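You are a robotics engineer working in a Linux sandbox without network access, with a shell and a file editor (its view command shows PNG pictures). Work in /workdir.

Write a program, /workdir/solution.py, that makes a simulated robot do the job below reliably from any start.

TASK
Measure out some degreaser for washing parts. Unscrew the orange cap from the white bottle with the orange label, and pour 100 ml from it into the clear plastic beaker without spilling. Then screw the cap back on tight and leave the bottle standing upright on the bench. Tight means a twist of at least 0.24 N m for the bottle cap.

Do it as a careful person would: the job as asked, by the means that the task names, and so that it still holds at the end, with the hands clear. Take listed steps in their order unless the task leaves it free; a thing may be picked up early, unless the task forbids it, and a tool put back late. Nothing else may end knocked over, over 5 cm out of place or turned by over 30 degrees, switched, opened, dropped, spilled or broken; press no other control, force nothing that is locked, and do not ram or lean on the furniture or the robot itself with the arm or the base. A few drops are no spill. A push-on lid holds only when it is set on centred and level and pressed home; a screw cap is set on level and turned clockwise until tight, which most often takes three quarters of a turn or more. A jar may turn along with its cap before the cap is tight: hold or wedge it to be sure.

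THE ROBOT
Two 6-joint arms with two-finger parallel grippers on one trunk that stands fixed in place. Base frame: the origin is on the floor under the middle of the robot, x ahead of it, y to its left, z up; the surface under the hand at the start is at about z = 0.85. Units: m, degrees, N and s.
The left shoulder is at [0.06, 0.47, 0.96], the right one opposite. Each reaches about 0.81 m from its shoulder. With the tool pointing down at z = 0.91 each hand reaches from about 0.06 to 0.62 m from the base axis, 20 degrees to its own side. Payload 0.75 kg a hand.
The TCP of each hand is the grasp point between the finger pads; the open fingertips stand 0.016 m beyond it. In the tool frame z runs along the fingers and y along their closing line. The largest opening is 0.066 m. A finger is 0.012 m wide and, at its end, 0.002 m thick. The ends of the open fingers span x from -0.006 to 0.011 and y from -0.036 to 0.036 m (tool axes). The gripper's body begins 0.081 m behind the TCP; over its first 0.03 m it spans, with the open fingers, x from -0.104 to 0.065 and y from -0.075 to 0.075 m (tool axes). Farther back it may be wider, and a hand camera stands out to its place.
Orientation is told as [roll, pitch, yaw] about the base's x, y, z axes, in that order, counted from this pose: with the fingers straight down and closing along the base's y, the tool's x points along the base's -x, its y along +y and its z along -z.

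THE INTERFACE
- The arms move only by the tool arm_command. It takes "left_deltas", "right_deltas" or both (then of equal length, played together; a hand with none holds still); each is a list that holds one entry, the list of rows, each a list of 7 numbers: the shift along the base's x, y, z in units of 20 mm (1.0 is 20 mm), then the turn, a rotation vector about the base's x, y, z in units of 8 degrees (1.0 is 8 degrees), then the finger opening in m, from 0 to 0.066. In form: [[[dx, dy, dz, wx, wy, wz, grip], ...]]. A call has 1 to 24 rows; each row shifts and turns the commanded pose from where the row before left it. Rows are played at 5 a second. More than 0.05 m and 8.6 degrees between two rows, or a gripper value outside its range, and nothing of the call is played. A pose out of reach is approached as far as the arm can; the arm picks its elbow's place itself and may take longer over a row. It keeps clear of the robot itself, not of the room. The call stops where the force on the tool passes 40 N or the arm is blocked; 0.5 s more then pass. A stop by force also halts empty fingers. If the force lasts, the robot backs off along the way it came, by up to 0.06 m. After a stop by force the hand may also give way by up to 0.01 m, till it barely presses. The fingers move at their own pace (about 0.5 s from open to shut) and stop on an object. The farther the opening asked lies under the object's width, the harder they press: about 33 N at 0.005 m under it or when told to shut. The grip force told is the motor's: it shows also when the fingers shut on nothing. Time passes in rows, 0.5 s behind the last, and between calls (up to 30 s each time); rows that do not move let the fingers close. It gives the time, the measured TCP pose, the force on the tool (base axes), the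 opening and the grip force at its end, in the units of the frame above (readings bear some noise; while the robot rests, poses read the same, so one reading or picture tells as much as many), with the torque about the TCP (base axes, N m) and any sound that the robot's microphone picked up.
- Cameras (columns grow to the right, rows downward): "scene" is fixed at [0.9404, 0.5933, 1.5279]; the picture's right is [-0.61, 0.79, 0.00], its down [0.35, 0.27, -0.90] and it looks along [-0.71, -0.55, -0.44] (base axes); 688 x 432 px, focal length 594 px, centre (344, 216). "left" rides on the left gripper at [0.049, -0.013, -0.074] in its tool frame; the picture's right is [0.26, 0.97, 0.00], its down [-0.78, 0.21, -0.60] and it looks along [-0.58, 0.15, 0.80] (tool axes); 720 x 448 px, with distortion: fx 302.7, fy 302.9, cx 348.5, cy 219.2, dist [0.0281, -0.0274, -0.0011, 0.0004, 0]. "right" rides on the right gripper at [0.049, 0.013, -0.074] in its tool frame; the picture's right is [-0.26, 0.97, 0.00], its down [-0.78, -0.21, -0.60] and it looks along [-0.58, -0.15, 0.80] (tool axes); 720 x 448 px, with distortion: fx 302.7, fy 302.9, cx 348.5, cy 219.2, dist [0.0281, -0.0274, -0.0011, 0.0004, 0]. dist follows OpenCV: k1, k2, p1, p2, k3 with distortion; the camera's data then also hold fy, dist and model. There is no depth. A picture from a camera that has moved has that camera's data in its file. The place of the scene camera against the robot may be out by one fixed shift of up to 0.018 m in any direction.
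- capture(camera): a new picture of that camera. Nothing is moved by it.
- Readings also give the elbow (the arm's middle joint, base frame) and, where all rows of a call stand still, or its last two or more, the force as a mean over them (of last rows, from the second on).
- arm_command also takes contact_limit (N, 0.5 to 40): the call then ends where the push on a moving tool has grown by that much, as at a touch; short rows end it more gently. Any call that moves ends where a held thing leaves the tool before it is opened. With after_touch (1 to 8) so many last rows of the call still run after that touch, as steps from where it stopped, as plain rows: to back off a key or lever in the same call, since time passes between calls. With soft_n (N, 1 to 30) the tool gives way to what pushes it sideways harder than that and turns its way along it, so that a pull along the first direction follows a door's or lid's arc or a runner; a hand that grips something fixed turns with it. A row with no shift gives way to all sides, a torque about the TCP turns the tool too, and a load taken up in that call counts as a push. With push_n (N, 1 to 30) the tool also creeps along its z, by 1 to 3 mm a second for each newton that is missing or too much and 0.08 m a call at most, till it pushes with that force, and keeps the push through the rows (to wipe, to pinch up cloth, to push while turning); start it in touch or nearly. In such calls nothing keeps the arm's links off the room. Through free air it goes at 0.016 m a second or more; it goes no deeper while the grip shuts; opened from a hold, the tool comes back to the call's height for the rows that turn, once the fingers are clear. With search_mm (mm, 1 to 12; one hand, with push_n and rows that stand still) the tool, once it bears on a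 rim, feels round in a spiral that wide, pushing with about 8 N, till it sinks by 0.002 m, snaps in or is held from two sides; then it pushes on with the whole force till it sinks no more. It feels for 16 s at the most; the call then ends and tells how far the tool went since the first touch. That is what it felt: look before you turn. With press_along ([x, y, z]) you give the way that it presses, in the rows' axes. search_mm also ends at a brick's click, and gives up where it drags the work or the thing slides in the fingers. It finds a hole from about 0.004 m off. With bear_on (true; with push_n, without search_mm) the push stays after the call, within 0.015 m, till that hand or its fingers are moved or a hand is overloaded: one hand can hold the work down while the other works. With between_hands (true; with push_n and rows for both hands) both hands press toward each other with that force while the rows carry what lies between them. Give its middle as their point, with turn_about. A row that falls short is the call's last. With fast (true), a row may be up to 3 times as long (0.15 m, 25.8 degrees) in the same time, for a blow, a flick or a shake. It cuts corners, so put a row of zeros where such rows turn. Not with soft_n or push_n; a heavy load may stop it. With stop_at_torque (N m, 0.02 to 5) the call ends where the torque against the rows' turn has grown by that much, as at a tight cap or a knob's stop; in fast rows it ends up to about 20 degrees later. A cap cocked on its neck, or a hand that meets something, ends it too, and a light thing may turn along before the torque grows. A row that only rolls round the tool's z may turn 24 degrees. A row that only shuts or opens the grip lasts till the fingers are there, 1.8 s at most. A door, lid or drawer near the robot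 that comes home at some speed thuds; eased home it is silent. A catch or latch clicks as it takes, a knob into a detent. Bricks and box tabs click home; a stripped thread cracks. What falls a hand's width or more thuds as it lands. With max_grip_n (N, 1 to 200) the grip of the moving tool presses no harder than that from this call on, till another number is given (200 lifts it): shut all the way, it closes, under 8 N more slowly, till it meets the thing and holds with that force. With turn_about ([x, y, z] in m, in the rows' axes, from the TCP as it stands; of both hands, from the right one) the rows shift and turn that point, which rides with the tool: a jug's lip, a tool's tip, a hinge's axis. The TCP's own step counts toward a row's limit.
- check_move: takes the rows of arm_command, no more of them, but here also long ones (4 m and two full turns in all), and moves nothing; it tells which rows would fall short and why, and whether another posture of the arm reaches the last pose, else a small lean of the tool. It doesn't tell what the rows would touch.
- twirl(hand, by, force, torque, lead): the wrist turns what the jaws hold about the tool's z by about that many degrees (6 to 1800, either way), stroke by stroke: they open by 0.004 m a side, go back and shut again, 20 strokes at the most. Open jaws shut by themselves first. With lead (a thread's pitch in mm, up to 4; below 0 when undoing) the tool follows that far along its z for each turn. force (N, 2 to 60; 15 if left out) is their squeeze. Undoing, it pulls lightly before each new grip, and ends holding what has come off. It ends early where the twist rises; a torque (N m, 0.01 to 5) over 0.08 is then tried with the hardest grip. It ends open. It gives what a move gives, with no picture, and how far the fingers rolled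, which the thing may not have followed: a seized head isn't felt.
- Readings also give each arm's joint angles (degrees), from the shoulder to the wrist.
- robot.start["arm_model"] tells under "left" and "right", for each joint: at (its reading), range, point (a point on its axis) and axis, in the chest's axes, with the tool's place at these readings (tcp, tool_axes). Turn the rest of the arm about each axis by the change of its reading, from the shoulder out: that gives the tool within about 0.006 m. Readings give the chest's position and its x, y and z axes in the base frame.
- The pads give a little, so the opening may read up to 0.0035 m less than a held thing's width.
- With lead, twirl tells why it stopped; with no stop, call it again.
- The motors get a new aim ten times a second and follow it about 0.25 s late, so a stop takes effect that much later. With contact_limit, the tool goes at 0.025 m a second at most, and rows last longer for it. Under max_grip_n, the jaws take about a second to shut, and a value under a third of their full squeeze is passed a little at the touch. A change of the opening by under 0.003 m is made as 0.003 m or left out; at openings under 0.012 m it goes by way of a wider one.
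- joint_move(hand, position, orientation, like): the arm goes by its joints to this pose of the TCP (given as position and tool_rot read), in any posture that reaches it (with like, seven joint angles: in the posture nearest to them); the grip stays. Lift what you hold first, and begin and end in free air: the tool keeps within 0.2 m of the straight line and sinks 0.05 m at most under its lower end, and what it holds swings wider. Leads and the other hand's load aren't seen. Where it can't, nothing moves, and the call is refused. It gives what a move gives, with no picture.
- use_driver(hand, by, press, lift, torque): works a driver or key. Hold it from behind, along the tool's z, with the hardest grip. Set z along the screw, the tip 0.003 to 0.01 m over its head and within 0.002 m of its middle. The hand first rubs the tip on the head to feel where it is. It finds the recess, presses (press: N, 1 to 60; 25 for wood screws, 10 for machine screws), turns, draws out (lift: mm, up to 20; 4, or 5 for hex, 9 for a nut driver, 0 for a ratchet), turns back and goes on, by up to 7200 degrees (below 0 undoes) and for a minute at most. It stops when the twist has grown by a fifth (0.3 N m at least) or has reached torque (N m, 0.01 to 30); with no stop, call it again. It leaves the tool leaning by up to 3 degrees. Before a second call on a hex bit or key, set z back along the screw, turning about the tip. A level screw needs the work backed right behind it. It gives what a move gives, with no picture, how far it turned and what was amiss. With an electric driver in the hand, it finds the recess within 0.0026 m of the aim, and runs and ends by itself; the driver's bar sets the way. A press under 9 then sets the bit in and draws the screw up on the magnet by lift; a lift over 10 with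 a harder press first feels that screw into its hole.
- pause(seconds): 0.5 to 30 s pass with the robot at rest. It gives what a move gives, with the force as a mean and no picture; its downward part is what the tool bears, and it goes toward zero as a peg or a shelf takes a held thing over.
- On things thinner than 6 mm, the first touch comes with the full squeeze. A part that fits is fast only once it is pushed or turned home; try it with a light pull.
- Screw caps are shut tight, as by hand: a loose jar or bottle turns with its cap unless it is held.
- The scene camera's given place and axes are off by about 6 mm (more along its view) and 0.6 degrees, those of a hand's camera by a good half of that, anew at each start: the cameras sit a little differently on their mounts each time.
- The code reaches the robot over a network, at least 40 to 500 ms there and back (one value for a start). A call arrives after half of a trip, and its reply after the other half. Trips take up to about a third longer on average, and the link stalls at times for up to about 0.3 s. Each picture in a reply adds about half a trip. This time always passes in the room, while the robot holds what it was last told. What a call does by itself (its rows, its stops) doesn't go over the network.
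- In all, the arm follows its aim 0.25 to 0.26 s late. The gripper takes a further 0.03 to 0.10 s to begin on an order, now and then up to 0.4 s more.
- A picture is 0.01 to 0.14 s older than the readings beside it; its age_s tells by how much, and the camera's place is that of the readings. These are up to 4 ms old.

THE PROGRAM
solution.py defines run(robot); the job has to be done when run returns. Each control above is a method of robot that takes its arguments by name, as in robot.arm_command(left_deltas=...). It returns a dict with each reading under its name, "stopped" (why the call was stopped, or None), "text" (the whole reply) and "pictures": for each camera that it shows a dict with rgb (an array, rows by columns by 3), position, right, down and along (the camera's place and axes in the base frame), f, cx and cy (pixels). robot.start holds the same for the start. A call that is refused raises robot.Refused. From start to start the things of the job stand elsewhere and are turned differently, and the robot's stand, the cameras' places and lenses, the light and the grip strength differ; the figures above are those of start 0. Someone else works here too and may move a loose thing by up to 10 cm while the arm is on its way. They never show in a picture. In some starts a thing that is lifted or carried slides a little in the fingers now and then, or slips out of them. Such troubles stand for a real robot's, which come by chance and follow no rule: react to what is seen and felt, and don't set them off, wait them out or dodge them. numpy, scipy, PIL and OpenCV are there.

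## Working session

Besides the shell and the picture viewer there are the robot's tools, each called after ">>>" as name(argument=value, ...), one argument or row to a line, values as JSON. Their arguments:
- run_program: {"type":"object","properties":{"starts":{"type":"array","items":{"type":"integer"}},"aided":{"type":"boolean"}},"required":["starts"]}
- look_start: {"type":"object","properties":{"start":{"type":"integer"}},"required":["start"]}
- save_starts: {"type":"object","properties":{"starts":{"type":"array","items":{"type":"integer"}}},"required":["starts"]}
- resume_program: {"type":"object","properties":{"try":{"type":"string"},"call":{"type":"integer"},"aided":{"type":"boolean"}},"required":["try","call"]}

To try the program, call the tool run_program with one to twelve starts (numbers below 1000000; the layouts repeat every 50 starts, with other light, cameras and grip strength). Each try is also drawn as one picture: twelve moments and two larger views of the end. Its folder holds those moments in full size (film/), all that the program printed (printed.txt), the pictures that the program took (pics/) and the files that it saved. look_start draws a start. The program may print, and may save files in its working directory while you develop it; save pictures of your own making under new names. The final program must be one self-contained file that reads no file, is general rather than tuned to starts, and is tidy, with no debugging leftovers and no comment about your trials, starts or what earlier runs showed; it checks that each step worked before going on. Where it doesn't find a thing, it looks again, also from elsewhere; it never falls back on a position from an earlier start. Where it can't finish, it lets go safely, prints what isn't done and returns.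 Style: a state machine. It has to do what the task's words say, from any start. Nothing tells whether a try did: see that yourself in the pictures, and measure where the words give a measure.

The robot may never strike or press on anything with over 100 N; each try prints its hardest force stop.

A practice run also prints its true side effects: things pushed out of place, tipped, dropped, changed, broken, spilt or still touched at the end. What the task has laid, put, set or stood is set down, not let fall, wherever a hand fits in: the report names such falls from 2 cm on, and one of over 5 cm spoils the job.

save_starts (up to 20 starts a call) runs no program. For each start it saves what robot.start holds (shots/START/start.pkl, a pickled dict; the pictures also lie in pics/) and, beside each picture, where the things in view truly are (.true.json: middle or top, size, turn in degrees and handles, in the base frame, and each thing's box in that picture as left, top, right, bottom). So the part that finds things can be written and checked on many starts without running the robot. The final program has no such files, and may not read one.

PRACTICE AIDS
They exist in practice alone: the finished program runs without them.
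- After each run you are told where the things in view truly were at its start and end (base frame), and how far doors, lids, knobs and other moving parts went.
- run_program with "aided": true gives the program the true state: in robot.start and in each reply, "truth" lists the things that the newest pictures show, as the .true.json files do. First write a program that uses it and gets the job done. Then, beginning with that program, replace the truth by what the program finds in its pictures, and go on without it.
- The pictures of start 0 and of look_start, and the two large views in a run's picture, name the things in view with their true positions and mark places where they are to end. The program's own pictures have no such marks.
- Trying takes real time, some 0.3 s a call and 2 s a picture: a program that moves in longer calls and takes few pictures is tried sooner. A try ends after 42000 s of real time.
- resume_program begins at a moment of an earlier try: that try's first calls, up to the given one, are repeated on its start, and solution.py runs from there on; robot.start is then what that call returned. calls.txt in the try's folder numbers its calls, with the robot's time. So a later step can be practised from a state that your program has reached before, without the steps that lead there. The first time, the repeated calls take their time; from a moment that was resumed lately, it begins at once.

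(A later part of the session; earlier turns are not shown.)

```bash
cd /workdir; ls; wc -l src/*; cat src/g_job.py
```

```text
dev
pics
runs
shots
solution.py
src
start0
  114 src/a_head.py
  257 src/b_view.py
  201 src/c_find.py
   27 src/d_level.py
  217 src/e_arms.py
  149 src/f_plan.py
  760 src/g_job.py
 1725 total


# ---------------------------------------------------------------- the job

WRIST_END, CAP_GRIP = 165, 0.002
BODY_WIDTHS, BOTTLE_WIDTHS, CAP_WIDTHS = (0.056, 0.0655), (0.022, 0.0655), (0.026, 0.037)
SAFE_TILT, LAST_TILT, PULSE, STOP_LAG = 58.0, 106.0, 5.0, 1.8
HOOK_TILT, HOOK_SHIFT = 8.0, 0.0045
TIGHT, FIRM = 0.29, 0.37
WATCH_RAY = (-0.25, 0.05, 1.0)
WATCHES = (((0.26, 0.34, 1.26), (0.45, 0.03, 0.93)), ((0.30, 0.20, 1.28), (0.45, -0.20, 0.90)),
           ((0.28, 0.40, 1.30), (0.45, 0.18, 0.93)), ((0.38, 0.28, 1.22), (0.42, -0.08, 0.90)))
MOST_VISITS = {"survey": 6, "fetch": 2, "straddle": 8, "regrip": 6, "bring": 24, "unscrew": 6, "seat": 5, "tighten": 7, "let_go": 3}
MOST_POURS = 5


class Job:
    """The state machine. Each state is a method that checks its own work and returns the next state.

    Each arm reads the same spot differently. Places are kept as the right arm reads them.
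    """

    def __init__(self, robot):
        self.rig = Rig(robot)
        self.left, self.right = self.rig.left, self.rig.right
        self.visits = Counter()
        self.bench = BENCH            # its height as the scene camera sees it
        self.bottle = None            # the bottle where it stands, or last stood
        self.beaker_at = None         # the middle of the beaker's rim
        self.edge = None              # the x of the bench's front edge
        self.to_room = np.zeros(3)    # from the right arm's places to the scene camera's
        self.to_left = None           # from the right arm's places to the left arm's
        self.azimuth = None           # from where the right hand holds the standing bottle
        self.held = None              # the bottle in the right tool's frame
        self.aloft = self.stood = False  # whether it is off the bench, and whether it has been brought to a stand
        self.cap = None               # the cap in the left tool's frame, told as the bottle that it would close
        self.mouth = None             # the bottle as the left camera last saw it
        self.beaker = None            # the beaker as the left camera last saw it
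        self.rim = None               # where the rim has proved to be while pouring
        self.way = None               # from where the right hand pours
        self.tilt = self.reached = 0.0  # the bottle's tilt now, and when it last poured
        self.dry, self.wet = 0.0, False   # the tint of the beaker's wall before anything went in
        self.volume, self.flow = 0.0, 0.0
        self.turned, self.idle = 0.0, 0.0  # how far the cap is screwed on, and the twist while it turned freely
        self.opened = self.dosed = self.tight = self.standing = False

    def run(self):
        state = self.survey
        while state:
            name = state.__name__
            self.visits[name] += 1
            if self.visits[name] > MOST_VISITS.get(name, 12):
                self.give_up()
                break
            try:
                state = state()
            except Setback as setback:
                print(f"{name}: {setback}")
                state = self.take_stock
        self.report()

    @property
    def to_pour(self):
        """After too many failed pours the bottle is at least closed again."""
        return not self.dosed and self.visits["carry"] < MOST_POURS

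    # ------------------------------------------------------------ looking

    def watch(self, number=0):
        """Takes the left hand up and out of the way, to where it overlooks the bench."""
        eye, point = WATCHES[number]
        goal = gazing(np.array(eye), point, WATCH_RAY, (-1, 0, 0))
        if norm(goal.p - self.left.pose.p) > 0.03:
            self.left.swing_to(goal)

    def views(self):
        """Pictures to search in, from ever more places."""
        yield self.rig.scene()
        for number in range(len(WATCHES)):
            self.watch(number)
            yield self.left.look()
            if number % 2:
                yield self.rig.scene()

    def find_both(self, view, near=None):
        """The capped bottle and the beaker, or None for each. The scene camera tells distance best by the bench's height."""
        bottle, beaker = None if self.opened or self.aloft else find_bottle(view), find_beaker(view, near)
        if view.on_hand:
            return bottle, beaker
        if bottle and beaker:
            self.bench = (bottle.p[2] + beaker.p[2]) / 2
        return bottle and grounded(view, bottle, CAP_MIDDLE, self.bench), beaker and grounded(view, beaker, RIM, self.bench)

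    def survey(self):
        self.watch()
        bottle = beaker = gap = None
        for view in self.views():
            seen, seen_beaker = self.find_both(view)
            bottle, beaker, gap = bottle or seen, beaker or seen_beaker, gap or seen and edge_gap(view, seen)
            if bottle and beaker and gap:
                self.bottle = Pose([*(bottle.at(CAP_MIDDLE) - self.to_room)[:2], BENCH])
                self.beaker_at, self.edge, self.stood = beaker.at(RIM) - self.to_room, self.bottle.p[0] - gap, False
                self.watch()
                return self.approach
        missing = "the bottle" if bottle is None else "the beaker" if beaker is None else "the bench's edge"
        raise Setback(f"{missing} is not to be seen")

    def look_round(self):
        """Looks where the beaker and the bench's edge are, measured from the bottle. What is hidden is taken to have stayed."""
        measured = False
        for look in (self.rig.scene, self.left.look):
            view = look()
            bottle, beaker = self.find_both(view, self.beaker_at + self.to_room)
            shift = self.to_room
            if bottle and norm((bottle.at(CAP_MIDDLE) - self.bottle.at(CAP_MIDDLE))[:2]) < 0.07:
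                shift, gap = (bottle.at(CAP_MIDDLE) - self.bottle.at(CAP_MIDDLE)) * [1, 1, 0], edge_gap(view, bottle)
                if gap and not measured and abs(self.bottle.p[0] - gap - self.edge) < 0.05:
                    self.edge, measured = self.bottle.p[0] - gap, True
            if not view.on_hand:
                self.beaker_at, self.to_room = self.beaker_at + self.to_room - shift, shift
            if beaker:
                self.beaker_at = beaker.at(RIM) - shift
                if measured or self.opened or self.aloft:
                    return

    # ------------------------------------------------------------ taking the bottle

    def hover(self, azimuth, height, back, within):
        """Brings the right hand to a place by the bottle and looks. Returns how far the top was from where it was thought."""
        cap = self.bottle.at(CAP_MIDDLE)
        goal = side_grip(cap, azimuth, cap[2] - BENCH - CAP_MIDDLE + height, back)
        self.right.go(goal.turned(swing(UP, self.bottle.axis)), 0.02 if back else 0.01, within, 6)
        seen = (track_open_bottle if self.opened else track_bottle)(self.right.look(), self.bottle)
        if seen is None:
            raise Setback("the right hand does not see the bottle")
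        self.bottle = seen if back < 0.1 else Pose(seen.at(CAP_MIDDLE) - CAP_MIDDLE * UP)
        return norm(seen.at(CAP_MIDDLE) - cap)

    def approach(self):
        """Looks at the bottle from well before it and chooses the way to it."""
        if self.right.read("joint angles")[5] > 0:
            self.right.swing_to(Pose([0.42, -0.27, 1.11], pointing(28, 0)))
        straight = bearing(self.bottle.p - SHOULDER["right"]) - 8
        self.right.go(side_grip(self.bottle.p, straight, 0.245, 0.2), 0.04, 0.02)
        self.hover(straight, 0.18, 0.2, 0.008)
        if not self.choose_way():
            return self.fetch
        return self.straddle if self.hover(self.azimuth, 0.175, 0.08, 0.004) < 0.025 else self.approach

    def choose_way(self):
        self.look_round()
        way = berth(self.bottle.p, self.beaker_at)
        if way:
            self.azimuth = way[1]
        return way is not None

    def fetch(self):
        """Where the right hand has no way to the bottle, the left one carries it by its cap to a better place."""
        left, seen = self.left, Pose([*(self.bottle.p + self.to_room)[:2], BENCH])
        shift = (stand_for(self.bottle.p, self.beaker_at, self.edge, self.to_room)[0] - self.bottle.p) * [1, 1, 0]
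        axes = cap_grip(seen.p, seen.p + shift)
        left.swing_to(before_cap(seen, axes))
        for back in (0.04, 0.02, 0.0, 0.0):
            seen = self.sight_cap(seen)
            left.go(Pose(seen.at(CAP_TOP - 0.004) - back * axes[:, 2], axes), 0.008, 0.002)
        left.grip(0.0)
        if not left.holds(CAP_WIDTHS):
            raise Setback("the left hand missed the cap")
        left.rise(0.018)
        left.go(left.pose.shifted(shift), 0.012, 0.008)
        left.land()
        self.free_left()
        left.go(left.pose.shifted(-0.06 * axes[:, 2]), 0.015, 0.02, 1)
        return self.survey

    def straddle(self):
        """The bottle is as wide as the open fingers, so they go round its neck and slide down over the shoulder."""
        if not self.opened and not self.choose_way():
            return self.approach
        miss = self.hover(self.azimuth, 0.175, 0.08, 0.004)
        if miss > 0.012:
            return self.straddle if miss < 0.03 or self.opened else self.approach
        self.hover(self.azimuth, 0.170, 0.0, 0.003)
        for _ in range(3):
            if self.hover(self.azimuth, 0.150, 0.0, 0.0015) < 0.002:
                break
        return self.grasp

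    def grasp(self):
        right = self.right
        start, neck = right.pose, self.bottle.at(0.150)
        for drop in (0.023, 0.150 - GRIP_HEIGHT):
            right.go(Pose(neck - drop * UP, start.R), 0.005, 0.003, 3)
        return self.shut_right()

    def regrip(self):
        """The bottle has slid down in the fingers. Now that it stands they open and follow it; the bench bears their rubbing."""
        right, drop = self.right, self.held.p[0] - GRIP_HEIGHT - 0.003
        print("the bottle has slid in the fingers")
        right.grip(OPEN)
        right.go(right.pose.shifted(-drop * UP), 0.005, 0.003, 3)
        return self.shut_right()

    def shut_right(self):
        self.right.grip(0.0)
        if not self.right.holds(BODY_WIDTHS):
            raise Setback("the right hand missed the bottle")
        self.note_standing()
        return self.bring

    def note_standing(self):
        """Takes the bottle to stand on the bench between the right fingers."""
        pose, floor = self.right.pose, self.bottle.p[2]
        self.aloft, self.held = False, grip_at(pose.p[2] - floor)
        self.bottle = Pose([*(pose @ self.held).p[:2], floor], self.bottle.R)

    def check_hold(self):
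        """Whether the right fingers are still on the bottle's body. Up on its shoulder, their opening tells how high."""
        if not self.right.holds(BOTTLE_WIDTHS):
            raise Setback("the bottle is not in the right hand")
        if not self.right.holds(BODY_WIDTHS):
            self.held = grip_at(np.interp(self.right.width, (0.030, BODY_WIDTHS[0]), (0.168, 0.140)))
        return self.right.holds(BODY_WIDTHS)

    def need_hold(self):
        if not self.check_hold():
            raise Setback("the bottle has slid down to its neck")

    # ------------------------------------------------------------ moving the bottle

    def clearance(self, tool):
        """How far the right hand and the bottle in it would be from the beaker."""
        return gap_to(self.beaker_at, tool.place(np.vstack([HAND_SHAPE, self.held.place(surface(BODY))])))

    def lift(self):
        """Takes the bottle off the bench. Far out the shoulder is too weak for that, so the bottle is slid in first."""
        arm, height, self.aloft = self.right, self.right.pose.p[2], True
        for _ in range(7):
            inward = bearing(SHOULDER["right"] - arm.pose.p)
            ways = [0.016 * heading(inward + off) for off in (0, 25, -25, 50, -50)]
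            ways = [way for way in ways if self.clearance(arm.pose.shifted(way)) > 0.01
                    and (way[0] > -0.003 or arm.pose.p[0] + way[0] > self.edge + LEAST_GAP)]
            while (strain(arm.pose) < 1 or not ways) and arm.aim.p[2] - arm.pose.p[2] < 0.06:
                if not arm.nudge(0.012 * UP, pace=0.006):
                    break
                if arm.pose.p[2] > height + 0.008:
                    return
            self.need_hold()
            if not ways:
                break
            arm.nudge((arm.pose.p[2] + 0.03 - arm.aim.p[2]) * UP)
            arm.nudge(ways[0], pace=0.004)
        raise Setback("the right arm does not lift the bottle")

    def haul(self, goal, pace):
        """Carries the bottle through free air. The stretched arm's friction may read as a push, so a stop is not final."""
        for _ in range(3):
            with suppress(Setback):
                return self.right.go(goal, pace, 0.008, 3)
            self.check_hold()
            pace = 0.006
        self.right.go(goal, pace, 0.008, 3)

    def bring(self):
        """Stands the bottle where the left hand reaches its top from above."""
        self.look_round()
        to_left = self.to_room if self.to_left is None else self.to_left
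        place, azimuth = stand_for(self.bottle.p, self.beaker_at, self.edge, to_left)
        inside = self.bottle.p[0] > self.edge + LEAST_GAP - 0.006
        if self.stood and inside and self.clearance(holding(self.bottle, self.azimuth, self.held)) > 0.003:
            place, azimuth = self.bottle.p, self.azimuth
        shift = (place - self.bottle.p) * [1, 1, 0]
        if norm(shift) > 0.005 and not self.aloft:
            self.lift()
        if self.aloft:
            self.bottle = self.bottle.turned(turn((azimuth - self.azimuth) * UP)).shifted(shift)
            self.azimuth = azimuth
            self.set_down()
            return self.regrip if self.held.p[0] > GRIP_HEIGHT + 0.02 else self.bring
        if not self.opened:
            return self.centre
        return self.carry if self.to_pour else self.offer

    def set_down(self):
        """Carries the bottle to its stand, just over the bench or high where the beaker is in the way, and lands it."""
        self.check_hold()
        start, low = self.right.pose, holding(self.bottle.shifted(0.02 * UP), self.azimuth, self.held)
        if start.p[2] > low.p[2] + 0.04 or min(map(self.clearance, between(start, low, 8))) < 0.012:
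            high = low.shifted((RIM + 0.02) * UP)
            self.haul(start.shifted(max(high.p[2] - start.p[2], 0) * UP), 0.01)
            self.haul(high, 0.015)
            self.haul(low.shifted(0.025 * UP), 0.008)
        else:
            self.haul(low, 0.015)
        self.right.land()
        self.check_hold()
        self.note_standing()
        self.stood = True
< truncated lines 316-451 >
...elf.beaker.axis)
        guess = read.turned(level, self.rim).shifted(self.beaker.at(RIM) - self.rim)
        for slide in slides if view.shows(view.project(guess.at(MOUTH)), 15) else ():
            seen, (ring, white, *_) = refind(view, guess, open_bottle, MOUTH, slide)
            if ring > 0.7 and white > 0.5:
                self.rim = read.at(MOUTH) - level.T @ (seen.at(MOUTH) - self.beaker.at(RIM))
                return True
        return False

    def take_aim(self):
        """Tilts the bottle short of pouring and sets it over the beaker, as one picture shows both."""
        self.beaker = Pose([*(self.beaker_at + self.to_room)[:2], BENCH])
        self.left.swing_to(lookout(self.beaker.at(0.075), 0.37, 36))
        if self.sight_beaker(self.past_cap(), 0.045):
            return self.follow_beaker
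        for tilt in (20, 40, SAFE_TILT):
            self.tilt = tilt
            self.right.go(self.over_beaker(tilt, 0.025), 0.012, 0.008, 2)
        self.need_hold()
        sightings, still = 0, 0.015
        for elevation in (30, 42, 26, 36):
            view = self.past_cap()
            if self.sight_beaker(view, still):
                return self.follow_beaker
            if self.sight_spout(view, *((0.015, 0.04) if sightings else (0.06, 0.025))):
                self.right.go(self.over_beaker(self.tilt), 0.008, 0.004)
                sightings, still = sightings + 1, 0.015
                if sightings == 2:
                    break
            else:
                self.left.go(lookout(self.beaker.at(0.075), 0.35, elevation), 0.012, 0.006)
                still = 0.03
        if not sightings:
            raise Setback("the left hand does not see the bottle's mouth")
        self.left.go(lookout(self.beaker.at(0.035), 0.27, 33), 0.012, 0.006)
        view = self.past_cap()
        if self.sight_beaker(view, 0.03):
            raise Setback("the beaker was moved")
        if self.wet:
            return self.resume
        self.dry = wall_tint(view, self.beaker)
        return self.pour

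    def follow_beaker(self):
        print("the beaker was moved")
        self.set_upright()
        self.left.swing_to(PARK)
        self.way = pour_way(self.rim, self.held, self.edge)
        self.haul(self.over_beaker(0, 0.035), 0.012)
        return self.take_aim

    def tip(self, tilt):
        """Rolls the bottle to some tilt and keeps its mouth over the beaker."""
        miss = self.over_beaker(tilt).p - self.right.pose.p
        spin, self.tilt = (self.tilt - tilt) * self.right.aim.axis, tilt
        if not self.right.nudge(miss * (norm(miss) > 0.005), spin, 0.01):
            raise Setback("the right arm was stopped while pouring")

    def rock(self, spins):
        """Tilts the bottle by the wrist alone, by so many degrees in each row."""
        if not self.right.follow([(np.zeros(3), -spin * self.right.aim.axis) for spin in spins]):
            raise Setback("the right arm was stopped while pouring")
        self.tilt += sum(spins)

    def gauge(self):
        """Reads the level, and keeps track of the beaker and the bottle's mouth."""
        view = self.past_cap(0)
        self.need_hold()
        if self.sight_beaker(view, 0.012):
            raise Setback("the beaker was moved")
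        volume = volume_of(wall_tint(view, self.beaker) - self.dry)
        self.wet = self.wet or volume > 0
        self.sight_spout(view, 0.012, 0.035)
        return volume

    def pour(self):
        """Tilts on while the level rises too slowly. The stream makes waves, so it is stopped well short of the dose."""
        marks, unread = [], 0
        now = tipped_at = self.rig.time
        while self.tilt < LAST_TILT:
            volume = self.gauge()
            tilt = self.reached = self.tilt
            cycle, now = self.rig.time - now, self.rig.time
            unread = unread + 1 if marks and not volume else 0
            self.flow = 8.0
            if volume:
                marks = [mark for mark in marks if mark[0] > now - 6.5] + [(now, volume)]
                if len(marks) > 2:
                    times, volumes = np.transpose(marks)
                    self.flow, volume = np.polyfit(times - now, volumes, 1)
            if unread > 1 or volume + (STOP_LAG + cycle) * np.clip(self.flow, 3.5, 10) > DOSE - 8:
                self.rock([-PULSE / 2] * 2)
                return self.top_up
            if not marks:
                tilt, tipped_at = tilt + max((88 - tilt) / 8, min(0.6 * cycle, 1.1)), now
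            elif self.flow < 2.4 and now > tipped_at + 5:
                tilt, tipped_at = tilt + 1, now
            self.tip(tilt)
        raise Setback("the bottle gives no more")

    def resume(self):
        """Goes on with a pour that was broken off, from a little short of its tilt."""
        goal, self.flow = self.reached - PULSE - 1.5, 0.0
        while self.tilt < goal:
            self.tip(min(self.tilt + 4, goal))
            self.gauge()
        return self.top_up

    def top_up(self):
        """Reads the calm level and adds what is missing in pulses. 'gain' is what a pulse of full length is thought to give."""
        gain, share = 3.2 * np.clip(self.flow, 4, 10), 0.0
        for _ in range(14):
            self.rig.call("pause", seconds=2.0)
            volume = self.gauge()
            if volume < self.volume - 15:
                raise Setback("the level is not to be read")
            if share:
                gain = max(0.6 * (volume - self.volume) / share, 0.5 * gain)
            self.volume, missing = volume, DOSE - volume
            if missing < 2.5:
                self.dosed = True
                return self.put_back
            if missing > 40:
                self.tip(self.tilt + PULSE)
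                return self.pour
            self.tip(self.tilt + np.clip((missing - gain) / 18, 0.3 * (gain < missing), 1))
            rows = int(np.clip(16 * missing / gain - 2, 0, 14))
            share, self.reached = (rows + 2) / 16, self.tilt + PULSE
            self.rock([PULSE / 5] * 5 + [0] * rows + [-PULSE / 5] * 5)
        raise Setback("the level does not reach the dose")

    def set_upright(self):
        for tilt in (75, 66, SAFE_TILT, 40, 20, 0):
            if tilt < self.tilt:
                self.right.go(self.over_beaker(tilt, min(0.001 * (85 - tilt), 0.03)), 0.012, 0.008, 2)
                self.tilt = tilt

    def put_back(self):
        self.set_upright()
        if norm(self.left.pose.p - PARK.p) > 0.04:
            self.left.go(self.left.pose.shifted(0.06 * UP + 0.2 * (PARK.p - self.left.pose.p)), 0.02, 0.02, 2)
            self.left.swing_to(PARK)
        return self.bring

    # ------------------------------------------------------------ putting the cap on

    def over_mouth(self, lift):
        """The left tool's pose with the cap in line with the bottle and so far over its seat."""
        cap = self.left.pose @ self.cap
        tool = self.left.pose.turned(swing(cap.axis, self.mouth.axis), cap.at(CAP_MIDDLE))
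        return tool.shifted(self.mouth.at(CAP_MIDDLE + lift) - cap.at(CAP_MIDDLE))

    def cap_gap(self):
        """How high the cap in the left hand is over its seat."""
        return float((self.left.pose @ self.cap).at(CAP_MIDDLE)[2] - self.mouth.at(CAP_MIDDLE)[2])

    def offer(self):
        """Brings the cap over the mouth, with the wrist wound back."""
        left, self.mouth = self.left, Pose(self.bottle.p + self.to_left)
        azimuth = bearing(self.mouth.p - SHOULDER["left"])
        left.swing_to(Pose(self.mouth.at(CAP_TOP + 0.075) - 0.015 * heading(azimuth), pointing(azimuth, 82, -WRIST_END + 15)))
        left.roll(left.wrist - WRIST_END)
        self.sight_mouth(0.03)
        left.go(self.over_mouth(0.045), 0.012, 0.004)
        self.sight_mouth(0.008)
        self.to_left = self.mouth.at(CAP_TOP) - CAP_TOP * UP - self.bottle.p
        return self.seat

    def hook(self, low):
        """Lowers the cap aslant, with its skirt beyond one side of the neck, draws it back against the neck and levels it."""
        left = self.left
        goal = self.over_mouth(0.022)
        goal = goal.turned(turn(HOOK_TILT * np.cross(UP, low)), (goal @ self.cap).at(CAP[0][0])).shifted(HOOK_SHIFT * low)
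        left.go(goal, 0.008, 0.002)
        left.steer(goal.p - left.pose.p)
        left.nudge((0.007 - self.cap_gap()) * UP, pace=0.003)
        left.rub(-0.010 * low, 0.003)
        goal = self.over_mouth(self.cap_gap() - 0.008)
        left.nudge(goal.p - left.pose.p, turn_of(goal.R @ left.pose.R.T), 0.003)

    def seat(self):
        """Gets the cap down over the neck. Where it stays on the rim, the next try is from another side."""
        left = self.left
        for attempt in range(3):
            left.go(self.over_mouth(0.028), 0.008, 0.002)
            self.sight_mouth(0.005)
            self.hook(heading(bearing(left.pose.p - SHOULDER["left"]) + 90 + 120 * attempt))
            self.past_cap()
            if self.cap_gap() < 0.0075:
                self.opened, self.turned = False, 0.0
                askew = norm(self.cap.at(CAP_MIDDLE)[:2]) > 0.003 or angle(self.cap.axis, -UP) > 4
                return self.retake if askew else self.tighten
            left.rise(0.012)
        raise Setback("the cap does not go onto the neck")

    def retake(self):
        self.take_cap(WRIST_END)
        self.left.nudge((self.left.pose.p[2] - 0.002 - self.left.aim.p[2]) * UP, pace=0.005)
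        return self.tighten

    def tighten(self):
        """Screws the cap down till the twist rises, then on in small steps till it is firm or the wrist is at its end."""
        left, start, free = self.left, self.left.wrist, True
        if not self.turned:
            left.roll(40, 0.0004)
            self.idle = float(np.clip(left.twist, 0.03, 0.10))
            free = left.roll(160, 0.0015, 14, stop_at_torque=0.2)
        if free:
            left.roll(left.wrist + WRIST_END - 12, 0.0008, 2.5, stop_at_torque=0.12)
        twists = [0.0]
        while left.wrist > -WRIST_END - 5 and twists[-1] < FIRM and len(twists) < 20:
            left.roll(1.5)
            twists.append(left.twist - self.idle)
        self.turned += start - left.wrist
        if not left.holds(CAP_WIDTHS):
            raise Setback("the left hand slipped off the cap")
        if np.mean(twists[-2:]) > TIGHT or twists[-1] > FIRM:
            if self.turned < 150 and self.visits["seat"] < 3:
                print("the cap has jammed on its thread")
                return self.unscrew
            self.tight = True
            return self.let_go
        if max(twists) < 0.1 and self.pull_cap():
            print("the cap has not taken its thread")
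            return self.offer
        return self.retake

    # ------------------------------------------------------------ letting go

    def free_left(self):
        """Opens the left hand and takes it up from the bottle."""
        left, self.cap = self.left, None
        left.grip(OPEN)
        if left.pose.p[2] < BENCH + CAP_TOP + 0.06:
            left.go(left.pose.shifted(0.06 * UP), 0.012, 0.01)

    def raise_right(self, height):
        """Opens the right hand and lets it slide up the bottle to some height over its foot."""
        self.right.grip(OPEN)
        self.right.rise(self.bottle.p[2] + height - self.right.pose.p[2])
        self.held = None

    def withdraw_right(self):
        right = self.right
        if norm((right.pose.p - self.bottle.p)[:2]) < 0.06:
            self.raise_right(0.163)
            right.go(right.pose.shifted(0.03 * UP - 0.1 * right.pose.axis), 0.015, 0.03, 1)

    def let_go(self):
        """The open right fingers still rub on the bottle, so the left hand holds it down while they slide off upward."""
        if self.held:
            self.raise_right(0.138)
        self.free_left()
        self.withdraw_right()
        seen = self.sight_cap(Pose(self.bottle.p + self.to_left))
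        self.standing = angle(seen.axis, UP) < 15
        self.left.swing_to(PARK)
        return None

    # ------------------------------------------------------------ setbacks

    def take_stock(self):
        """Stops any flow, sees what each hand still holds and goes on with what is left to do."""
        left, right = self.left, self.right
        if self.held and right.opening == 0 and not right.holds(BOTTLE_WIDTHS):
            print("the bottle has slipped from the right hand")
            self.bottle = Pose([*right.pose.p[:2], self.bottle.p[2]])
            self.held, self.aloft, self.stood, self.tilt = None, False, False, 0.0
        if self.tilt > 70:
            self.rock([-4] * 3)
        self.set_upright()
        if self.tight:
            return self.let_go
        if self.opened and not left.holds(CAP_WIDTHS):
            print("the cap has slipped from the left hand")
            return self.give_up
        if not self.opened:
            if self.held is None and left.holds(CAP_WIDTHS):
                left.land()
            self.free_left()
        if self.held:
            return self.put_back if right.opening == 0 else self.shut_right
        if self.bottle:
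            self.withdraw_right()
        return self.straddle if self.opened else self.survey

    def lay_cap(self):
        left, rest = self.left, np.array([self.edge + 0.1, 0.33, BENCH])
        azimuth = bearing(rest - SHOULDER["left"])
        left.go(left.pose.shifted(0.05 * UP), 0.012, 0.015)
        left.swing_to(Pose(rest + 0.2 * UP, pointing(azimuth, 88)))
        left.go(Pose(rest + 0.06 * UP, pointing(azimuth, 88)), 0.015, 0.008)
        left.land()

    def give_up(self):
        """Sets down what the hands hold and takes them away."""
        with suppress(Setback):
            if self.aloft:
                self.put_back()
                self.set_down()
        with suppress(Setback):
            if self.opened and self.left.holds(CAP_WIDTHS):
                self.lay_cap()
        with suppress(Setback):
            if self.held and not self.aloft:
                if self.opened or not self.left.holds(CAP_WIDTHS):
                    self.right.grip(OPEN)
                else:
                    self.raise_right(0.138)
        with suppress(Setback):
            self.free_left()
            self.left.swing_to(PARK)
        with suppress(Setback):
            if self.bottle and not self.held:
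                self.withdraw_right()

    def report(self):
        checks = ((self.dosed, f"the dose is not poured (about {self.volume:.0f} ml are in the beaker)"),
                  (self.volume < 1.1 * DOSE, f"too much was poured (about {self.volume:.0f} ml)"),
                  (self.tight, "the cap is not screwed back on tight"),
                  (self.standing, "the bottle was not seen standing free"))
        faults = [text for good, text in checks if not good]
        print("Not done: " + "; ".join(faults) if faults else f"Done: about {self.volume:.0f} ml poured, cap tight, bottle standing")


def run(robot):
    Job(robot).run()
```

```bash
cd /workdir; cat src/a_head.py src/e_arms.py src/f_plan.py
```

```text
"""Pour 100 ml of degreaser from the capped bottle into the beaker, then close the bottle.

The right hand holds and tips the bottle. The left hand works the cap, and its camera
watches the level. The arms' readings are some degrees off, so every fine move is made
from what the camera of a hand sees. Lengths are in m, angles in degrees, volumes in ml.
"""
import math
from collections import Counter
from contextlib import suppress
from functools import cache, cached_property

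import cv2
import numpy as np
from scipy.ndimage import gaussian_filter1d
from scipy.optimize import least_squares
from scipy.spatial.transform import Rotation

UP = np.array([0.0, 0.0, 1.0])
BENCH, BENCH_FACE = 0.85, 0.03
DOSE = 100.0

# The things are solids of revolution: (height over the foot, radius).
BODY = ((0.0, 0.0308), (0.004, 0.0338), (0.126, 0.0338), (0.132, 0.0328), (0.163, 0.0156))
RING = ((0.1707, 0.0166), (0.1727, 0.0166))
NECK = ((0.1727, 0.014), (0.188, 0.014))
CAP = ((0.175, 0.017), (0.190, 0.017), (0.191, 0.016))
BODY_RADIUS, MOUTH, BORE, CAP_MIDDLE, CAP_TOP = 0.034, 0.188, 0.0128, 0.183, 0.191
BEAKER = ((0.004, 0.043), (0.090, 0.0435))
BEAKER_TOP = ((0.082, 0.046), (0.090, 0.046))
RIM, RIM_RADIUS = 0.089, 0.042


class Setback(Exception):
    """A step did not work."""


# ---------------------------------------------------------------- geometry

def norm(v):
    return float(np.linalg.norm(v))


def unit(v):
    return np.asarray(v, float) / norm(v)


def turn(vector):
    """Rotation matrix of a rotation vector."""
    return Rotation.from_rotvec(np.asarray(vector, float), degrees=True).as_matrix()


def turn_of(matrix):
    return Rotation.from_matrix(matrix).as_rotvec(degrees=True)


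def swing(a, b):
    """The least rotation that takes direction a to direction b."""
    axis = np.cross(a, b)
    return turn(axis / max(norm(axis), 1e-9) * angle(a, b))


def angle(a, b):
    return math.degrees(math.atan2(norm(np.cross(a, b)), float(np.dot(a, b))))


def heading(degrees):
    return np.array([math.cos(math.radians(degrees)), math.sin(math.radians(degrees)), 0.0])


def bearing(v):
    return math.degrees(math.atan2(v[1], v[0]))


def circle(height, radius, count=48):
    a = np.linspace(0, 2 * np.pi, count, endpoint=False)
    return np.c_[radius * np.cos(a), radius * np.sin(a), np.full(count, height)]


def finger(side, width):
    """The corners of a finger in the tool's frame."""
    sections = ((0.016, 0.006, 0.003), (-0.030, 0.016, 0.024), (-0.062, 0.024, 0.045))
    return np.array([(x, side * (width / 2 + y), z) for z, half, thick in sections for x in (-half, half) for y in (0, thick)])


class Pose:
    """A place p and axes R. For a thing, p is the middle of its foot and z its axis."""

    def __init__(self, p, R=None):
        self.p = np.array(p, float)
        self.R = np.eye(3) if R is None else np.array(R, float)

    def __matmul__(self, other):
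        return Pose(self.place(other.p), self.R @ other.R)

    @property
    def axis(self):
        return self.R[:, 2]

    @property
    def inverse(self):
        return Pose(-self.R.T @ self.p, self.R.T)

    def place(self, local):
        return np.asarray(local, float) @ self.R.T + self.p

    def at(self, height):
        return self.p + height * self.axis

    def shifted(self, by):
        return Pose(self.p + by, self.R)

    def turned(self, rotation, about=None):
        about = self.p if about is None else about
        return Pose(about + rotation @ (self.p - about), rotation @ self.R)


# ---------------------------------------------------------------- arms

SHOULDER = {"left": np.array([0.06, 0.47, 0.96]), "right": np.array([0.06, -0.47, 0.96])}
UPPER_ARM, FOREARM, HAND, ELBOW_SET = 0.3059, 0.300, 0.200, 11.31
JOINT_LIMITS = np.array([(-175, 175), (-104, 70), (-90, 90), (22, 178), (-175, 175), (-105, 126), (-175, 175)])
WRIST_BEND = {"left": 1, "right": -1}
DOWN = np.diag([-1.0, 1.0, -1.0])
OPEN = 0.066


def pointing(azimuth, pitch, roll=0.0):
    """Tool axes with the fingers toward 'azimuth', 'pitch' below level, rolled about their own line."""
    return turn(azimuth * UP) @ turn([0, pitch - 90, 0]) @ DOWN @ turn(roll * UP)


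def told(axes):
    """Tool axes as the robot tells them: roll, pitch and yaw."""
    m = axes @ DOWN
    yaw = bearing(m[:, 0])
    m = turn(-yaw * UP) @ m
    return [bearing([m[1, 1], -m[1, 2]]), bearing([m[0, 0], -m[2, 0]]), yaw]


def joints_for(side, pose):
    """The joint angles at a tool pose, in the posture that this arm works in; None if out of reach."""
    wrist = pose.at(-HAND) - SHOULDER[side]
    cosine = (wrist @ wrist - UPPER_ARM ** 2 - FOREARM ** 2) / (2 * UPPER_ARM * FOREARM)
    if abs(cosine) > 1:
        return None
    elbow = math.acos(cosine)
    upper = angle(wrist, UP) - math.degrees(math.atan2(FOREARM * math.sin(elbow), UPPER_ARM + FOREARM * cosine))
    forearm = turn(bearing(wrist) * UP) @ turn([0, upper + math.degrees(elbow), 0])
    hand = forearm.T @ pose.R
    twist, bend, roll = bearing(hand[:, 2]), angle(hand[:, 2], UP), bearing(hand[2] * [-1, 1, 0])
    if WRIST_BEND[side] < 0:
        twist, bend, roll = twist + 180, -bend, roll + 180
    mirror = -WRIST_BEND[side]
    angles = [mirror * bearing(wrist), upper - ELBOW_SET, 0, math.degrees(elbow) + ELBOW_SET, mirror * twist, bend, mirror * roll]
    return (np.array(angles) + 180) % 360 - 180


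def room(side, pose):
    """Degrees left at a tool pose to the nearest joint limit, or to a straight wrist, where the arm sticks."""
    angles = joints_for(side, pose)
    if angles is None:
        return -90.0
    return min((angles - JOINT_LIMITS[:, 0]).min(), (JOINT_LIMITS[:, 1] - angles).min(),
               abs(angles[5]) - 6, 110 - abs(angles[4]))


def between(a, b, count):
    """Poses along the straight way from a to b."""
    spin = turn_of(b.R @ a.R.T)
    return [Pose(a.p + t * (b.p - a.p), turn(t * spin) @ a.R) for t in np.linspace(0, 1, count)]


class Arm:
    """One arm. Its soft joints leave the tool off its aim, so goals are reached by the readings."""

    def __init__(self, rig, side):
        self.rig, self.side = rig, side
        self.aim = self.pose
        self.opening = OPEN if self.read("grip_force") < 5 else 0.0
        self.camera_error, self.camera_known = np.zeros(3), 0.5

    def read(self, name):
        return self.rig.readings[f"{self.side}_{name}"]

    @property
    def pose(self):
        return Pose(self.read("position"), Rotation.from_euler("xyz", self.read("tool_rot"), degrees=True).as_matrix() @ DOWN)

    @property
    def width(self):
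        return self.read("gripper_width")

    @property
    def wrist(self):
        return self.read("joint angles")[6]

    @property
    def twist(self):
        """The torque against a clockwise roll."""
        return -float(np.dot(self.read("ft_torque"), self.pose.axis))

    def holds(self, widths):
        return self.opening == 0 and widths[0] < self.width < widths[1]

    def look(self, settle=0.5):
        """A picture of this hand's camera, whose true place is taken from where it sees the open fingers."""
        if settle:
            self.rig.call("pause", seconds=settle)
        picture, tool = self.rig.picture(self.side), self.pose
        if self.camera_known < 0.85 and self.opening == OPEN and self.width > OPEN - 0.0005:
            error, known = camera_error(View(picture), tool)
            if known > self.camera_known:
                self.camera_error, self.camera_known = error, known
        return View({**picture, "position": picture["position"] + tool.R @ self.camera_error}, tool, self.width)

    def follow(self, steps, **options):
        """Shifts and turns the aim by a (shift, spin) for each row. False if the arm was stopped or fell short."""
        rows = [[float(x) for x in (*np.divide(shift, 0.02), *np.divide(spin, 8), self.opening)] for shift, spin in steps]
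        for done in range(0, len(rows), 24):
            reply = self.rig.call("arm_command", **{f"{self.side}_deltas": [rows[done:done + 24]]}, **options)
            if reply["stopped"] or "out of reach" in reply["text"]:
                self.aim = self.pose
                return False
        for shift, spin in steps:
            self.aim = self.aim.turned(turn(spin)).shifted(shift)
        return True

    def play(self, shift, spin, count, **options):
        return self.follow([(np.divide(shift, count), np.divide(spin, count))] * count, **options)

    def nudge(self, shift, spin=(0.0, 0.0, 0.0), pace=0.01, **options):
        """Moves the aim by 'pace' a row at most."""
        count = math.ceil(max(norm(shift) / pace, norm(spin) / min(8.0, 400 * pace), 1))
        return self.play(shift, spin, count, **options)

    def go(self, goal, pace=0.02, within=0.004, tries=4):
        """Goes straight to a pose in free air, till the readings lie within so much of it. The aim leads only so far."""
        for _ in range(tries):
            shift, spin = goal.p - self.pose.p, turn_of(goal.R @ self.pose.R.T)
            if norm(shift) < within and norm(spin) < 400 * within:
                break
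            aim = np.clip(self.aim.p + shift, goal.p - [0.03, 0.03, 0.015], goal.p + [0.03, 0.03, 0.08])
            if not self.nudge(aim - self.aim.p, spin, pace):
                raise Setback(f"the {self.side} arm was stopped on its way")

    def rise(self, height):
        """Goes straight up. The aim has to lead by some centimetres before the shoulder's friction gives."""
        goal = self.pose.p[2] + height
        while self.pose.p[2] < goal - 0.003:
            lead = self.aim.p[2] - self.pose.p[2]
            if lead > 0.075 or not self.nudge(np.clip(goal - self.pose.p[2], 0.006, 0.02) * UP, pace=0.005):
                raise Setback(f"the {self.side} hand does not rise")

    def land(self):
        """Lowers what the hand holds, without turning it, till the hand no longer follows its aim."""
        heights, axes = [self.pose.p[2]], self.pose.R
        while len(heights) < 30:
            self.nudge(-0.006 * UP, 0.6 * turn_of(axes @ self.pose.R.T), 0.003)
            heights.append(self.pose.p[2])
            lead = 0.012 if heights[0] - heights[-1] > 0.005 else -0.016
            if len(heights) > 2 and heights[-3] - heights[-1] < 0.003 and self.aim.p[2] < heights[-1] + lead:
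                return
        raise Setback(f"the {self.side} hand does not feel the bench")

    def flex(self, shift):
        """The step that moves the tool sideways by the wrist alone, whose light joints follow finer than the arm's."""
        lever = HAND * self.aim.axis
        spin = np.degrees(np.cross(lever, shift)) / HAND ** 2
        return np.cross(np.radians(spin), lever), spin

    def steer(self, shift):
        """Moves the tool a little sideways, till the readings have gone that far or something holds it."""
        goal, asked = self.pose.p + shift, np.zeros(3)
        for _ in range(6):
            step = self.flex(goal - self.pose.p)
            if norm(step[0]) < 0.0005 or norm(asked) > norm(shift) + 0.002:
                break
            self.follow([step])
            asked += step[0]

    def rub(self, shift, advance, count=18):
        """Moves sideways and along the tool's z, rolling to and fro so that what it holds slides rather than sticks."""
        step, spin = self.flex(shift / count)
        self.follow([(step + self.aim.axis * advance / count, spin + self.aim.axis * (8 if row % 6 < 3 else -8)) for row in range(count)])

    def roll(self, degrees, advance=0.0, rate=20.0, **options):
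        """Turns the wrist alone about the tool's z and moves along it."""
        return self.play(advance * self.aim.axis, degrees * self.aim.axis, math.ceil(abs(degrees) / rate) or 1, **options)

    def swing_to(self, goal):
        """Goes by the joints, which also gets the wrist into its working posture. Where that is refused, it starts from higher up."""
        angles = joints_for(self.side, goal)
        if angles is None:
            raise Setback(f"the {self.side} arm does not reach that far")
        for _ in range(3):
            with suppress(Setback):
                self.rig.call("joint_move", hand=self.side, position=goal.p.tolist(), orientation=told(goal.R), like=angles.tolist())
                self.aim = goal
                return
            self.go(self.pose.shifted(0.04 * UP + 0.25 * (goal.p - self.pose.p)), 0.015, 0.015, 2)
        self.go(goal, 0.02, 0.015)

    def grip(self, opening):
        self.opening = opening
        self.play(np.zeros(3), np.zeros(3), 3)


class Rig:
    """The robot with its latest readings."""

    def __init__(self, robot):
        self.robot, self.readings = robot, dict(robot.start)
        self.left, self.right = Arm(self, "left"), Arm(self, "right")

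    def call(self, name, **arguments):
        try:
            reply = getattr(self.robot, name)(**arguments)
        except self.robot.Refused as refusal:
            raise Setback(f"{name} was refused: {refusal}") from None
        self.readings.update(reply)
        return reply

    @property
    def time(self):
        return self.readings["time_s"]

    def picture(self, camera):
        return self.call("capture", camera=camera)["pictures"][camera]

    def scene(self):
        return View(self.picture("scene"))


# ---------------------------------------------------------------- planning

GRIP_HEIGHT = 0.090
LEAST_GAP, SAFE_GAP, FREE_FRONT = 0.048, 0.09, 0.18  # from the bench's front edge
LEFT_REACH, LIFTING_REACH, LIFTING_ELBOW = 0.455, 0.70, 74
STREAM_THROW = 0.012
# (tilt, height of the mouth over the rim): as low as bottle and hand allow, since a long stream scatters.
SPOUT = ((0, 0.216), (20, 0.21), (40, 0.175), (58, 0.122), (66, 0.082), (70, 0.062), (75, 0.05), (82, 0.039), (90, 0.032), (100, 0.028))
GAZE_RAY = (-0.18, 0.32, 1.0)
CAMERA = np.array([0.0486, -0.0129, -0.0741])
PARK = Pose([0.42, 0.43, 1.16], pointing(0, 80, -90))


def block(xs, ys, zs):
    return np.stack(np.meshgrid(*(np.linspace(a, b, math.ceil((b - a) / 0.02) + 1) for a, b in (xs, ys, zs))), -1).reshape(-1, 3)


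HAND_SHAPE = np.vstack([finger(1, OPEN), finger(-1, OPEN), finger(1, OPEN) * [1, 0.8, 0.75], finger(-1, OPEN) * [1, 0.8, 0.75],
                        block((-0.036, 0.036), (-0.075, 0.075), (-0.111, -0.07)),
                        block((-0.104, 0.065), (-0.035, 0.035), (-0.111, -0.07)),
                        block((-0.04, 0.04), (-0.045, 0.045), (-0.25, -0.111))])


def gap_to(beaker_at, points):
    """The least distance from some points to the beaker."""
    beside = np.linalg.norm(points[:, :2] - beaker_at[:2], axis=1) - RIM_RADIUS
    return float(np.hypot(np.maximum(beside, 0), np.maximum(points[:, 2] - BENCH - RIM, 0)).min())


def side_grip(place, azimuth, height=GRIP_HEIGHT, back=0.0):
    """The right tool's pose at a bottle that stands at 'place'. Far back it dips, as its camera looks upward."""
    return Pose([place[0], place[1], BENCH + height] - back * heading(azimuth), pointing(azimuth, 15 * (back > 0.1)))


def berth(place, beaker_at):
    """(cost, azimuth) of the best way for the right hand to hold a bottle at 'place'; None if there is none."""
    straight = bearing(place - SHOULDER["right"])
    options = []
    for azimuth in straight + np.arange(-60, 41, 4):
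        poses = [side_grip(place, azimuth, *at) for at in ((GRIP_HEIGHT, 0), (0.175, 0), (0.175, 0.08))]
        gap = gap_to(beaker_at, poses[0].place(HAND_SHAPE))
        ease = min(room("right", pose) for pose in poses)
        if gap > 0.005 and ease > 4 and poses[2].at(-HAND)[0] > 0.10:
            options.append((abs(azimuth - straight + 8) / 40 + 80 * max(0.04 - gap, 0) + max(14 - ease, 0) / 8, azimuth))
    return min(options, default=None)


def strain(tool):
    """How hard it is for the right arm to lift the bottle at some pose; over 1 it may stall."""
    angles = joints_for("right", tool)
    elbow = 0 if angles is None else angles[3]
    return max((norm((tool.p - SHOULDER["right"])[:2]) - LIFTING_REACH) / 0.027, (LIFTING_ELBOW - elbow) / 10, 0)


def stand_for(bottle_at, beaker_at, edge, to_left):
    """(place, azimuth) where both hands can work on the bottle, clear of the beaker and of the bench's edge.

    Places are as the right arm reads them; 'to_left' takes them to the left arm's.
    """
    grid = [(x, y) for x in edge + np.arange(LEAST_GAP + 0.006, FREE_FRONT, 0.01) for y in np.arange(0.04, 0.27, 0.01)]
    options = []
    for x, y in [bottle_at[:2]] + grid:
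        place = np.array([x, y, BENCH])
        stretch = norm((place + to_left - SHOULDER["left"])[:2]) - LEFT_REACH
        way = berth(place, beaker_at) if -0.07 < stretch < 0.035 and x > edge + LEAST_GAP else None
        if way and norm((place - beaker_at)[:2]) > 0.12:
            distance = norm((place - bottle_at)[:2])
            risks = np.maximum([stretch / 0.016, 1.3 * strain(side_grip(place, way[1])), (edge + SAFE_GAP - x) / 0.024], 0)
            options.append((way[0] + 5 * distance + (distance > 0) + risks @ risks, len(options), place, way[1]))
    if not options:
        raise Setback("no place is free where both hands reach the bottle")
    return min(options)[2:]


def before_cap(bottle, axes):
    """The left tool's pose from which its camera sees the cap between the open fingers."""
    return Pose(bottle.at(CAP_TOP) + axes @ [0.02, 0, -0.08], axes)


def cap_grip(start, goal):
    """The best axes of the left tool for carrying the bottle by its cap from one place to another."""
    straight = bearing(start - SHOULDER["left"])

    def merit(axes):
        poses = [Pose(place + (CAP_TOP + rise) * UP, axes) for place in (start, (start + goal) / 2, goal) for rise in (0, 0.06)]
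        poses.append(before_cap(Pose(start), axes))
        return min(min(room("left", pose) for pose in poses), 18) - angle(axes[:, 2], -UP) / 20

    return max((pointing(straight + off, pitch) for off in (0, 15, 30) for pitch in range(25, 86, 5)), key=merit)


def grip_at(height):
    """The bottle in the right tool's frame, when held at some height over its foot."""
    return Pose([height, 0, 0], turn([0, -90, 0]))


def holding(bottle, azimuth, held):
    """The right tool's pose that puts the held bottle at some pose."""
    axes = pointing(azimuth, 0)
    axes = swing(axes @ held.axis, bottle.axis) @ axes
    return Pose(bottle.p - axes @ held.p, axes)


def gazing(eye, point, ray, up):
    """The left tool's pose with its camera at 'eye', 'point' along 'ray' and upward toward 'up' (tool axes)."""
    def frame(ahead, above):
        side = unit(np.cross(ahead, above))
        return np.c_[unit(ahead), side, np.cross(unit(ahead), side)]

    axes = frame(np.subtract(point, eye), UP) @ frame(ray, up).T
    return Pose(eye - axes @ CAMERA, axes)


def spout(rim, azimuth, tilt):
    """Where the bottle's mouth belongs at some tilt."""
    return rim + np.interp(tilt, *np.transpose(SPOUT)) * UP - STREAM_THROW * heading(azimuth + 90)


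def tipped(mouth, azimuth, tilt, held):
    """The right tool's pose with the bottle tilted to the left and its mouth at some place."""
    axes = pointing(azimuth, 0, -tilt)
    return Pose(mouth - axes @ held.at(MOUTH), axes)


def pour_way(rim, held, edge):
    """The best azimuth of the right hand for pouring. The bottle's foot swings low, so it keeps to the bench's free front."""
    straight = bearing(rim - SHOULDER["right"])

    def merit(azimuth):
        poses = [tipped(spout(rim, azimuth, tilt), azimuth, tilt, held) for tilt in (0, 50, 75, 100)]
        behind = max(0.14 - min(pose.at(-HAND)[0] for pose in poses), 0)
        beyond = max((poses[-1] @ held).p[0] - max(rim[0] - 0.03, edge + FREE_FRONT), 0)
        return min(min(room("right", pose) for pose in poses), 20) - abs(azimuth - straight + 25) / 6 - 200 * behind - 600 * beyond

    return max(straight + np.arange(-70, 11, 2), key=merit)


def lookout(point, nearest, elevation):
    """The left tool's pose for watching the beaker past the cap in its fingers."""
    straight, options = bearing(SHOULDER["left"] - point), []
    for distance in np.arange(nearest, 0.52, 0.01):
        for azimuth in straight + np.arange(-30, 31, 10):
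            sight = math.cos(math.radians(elevation)) * heading(azimuth) + math.sin(math.radians(elevation)) * UP
            pose = gazing(point + distance * sight, point, GAZE_RAY, (0, 1, 0))
            ease = min(room("left", pose), room("left", pose.shifted(0.04 * UP)), 20)
            options.append((150 * distance + abs(azimuth - straight) / 10 - ease + 200 * max(0.26 - pose.p[0], 0), len(options), pose))
    return min(options)[2]
```

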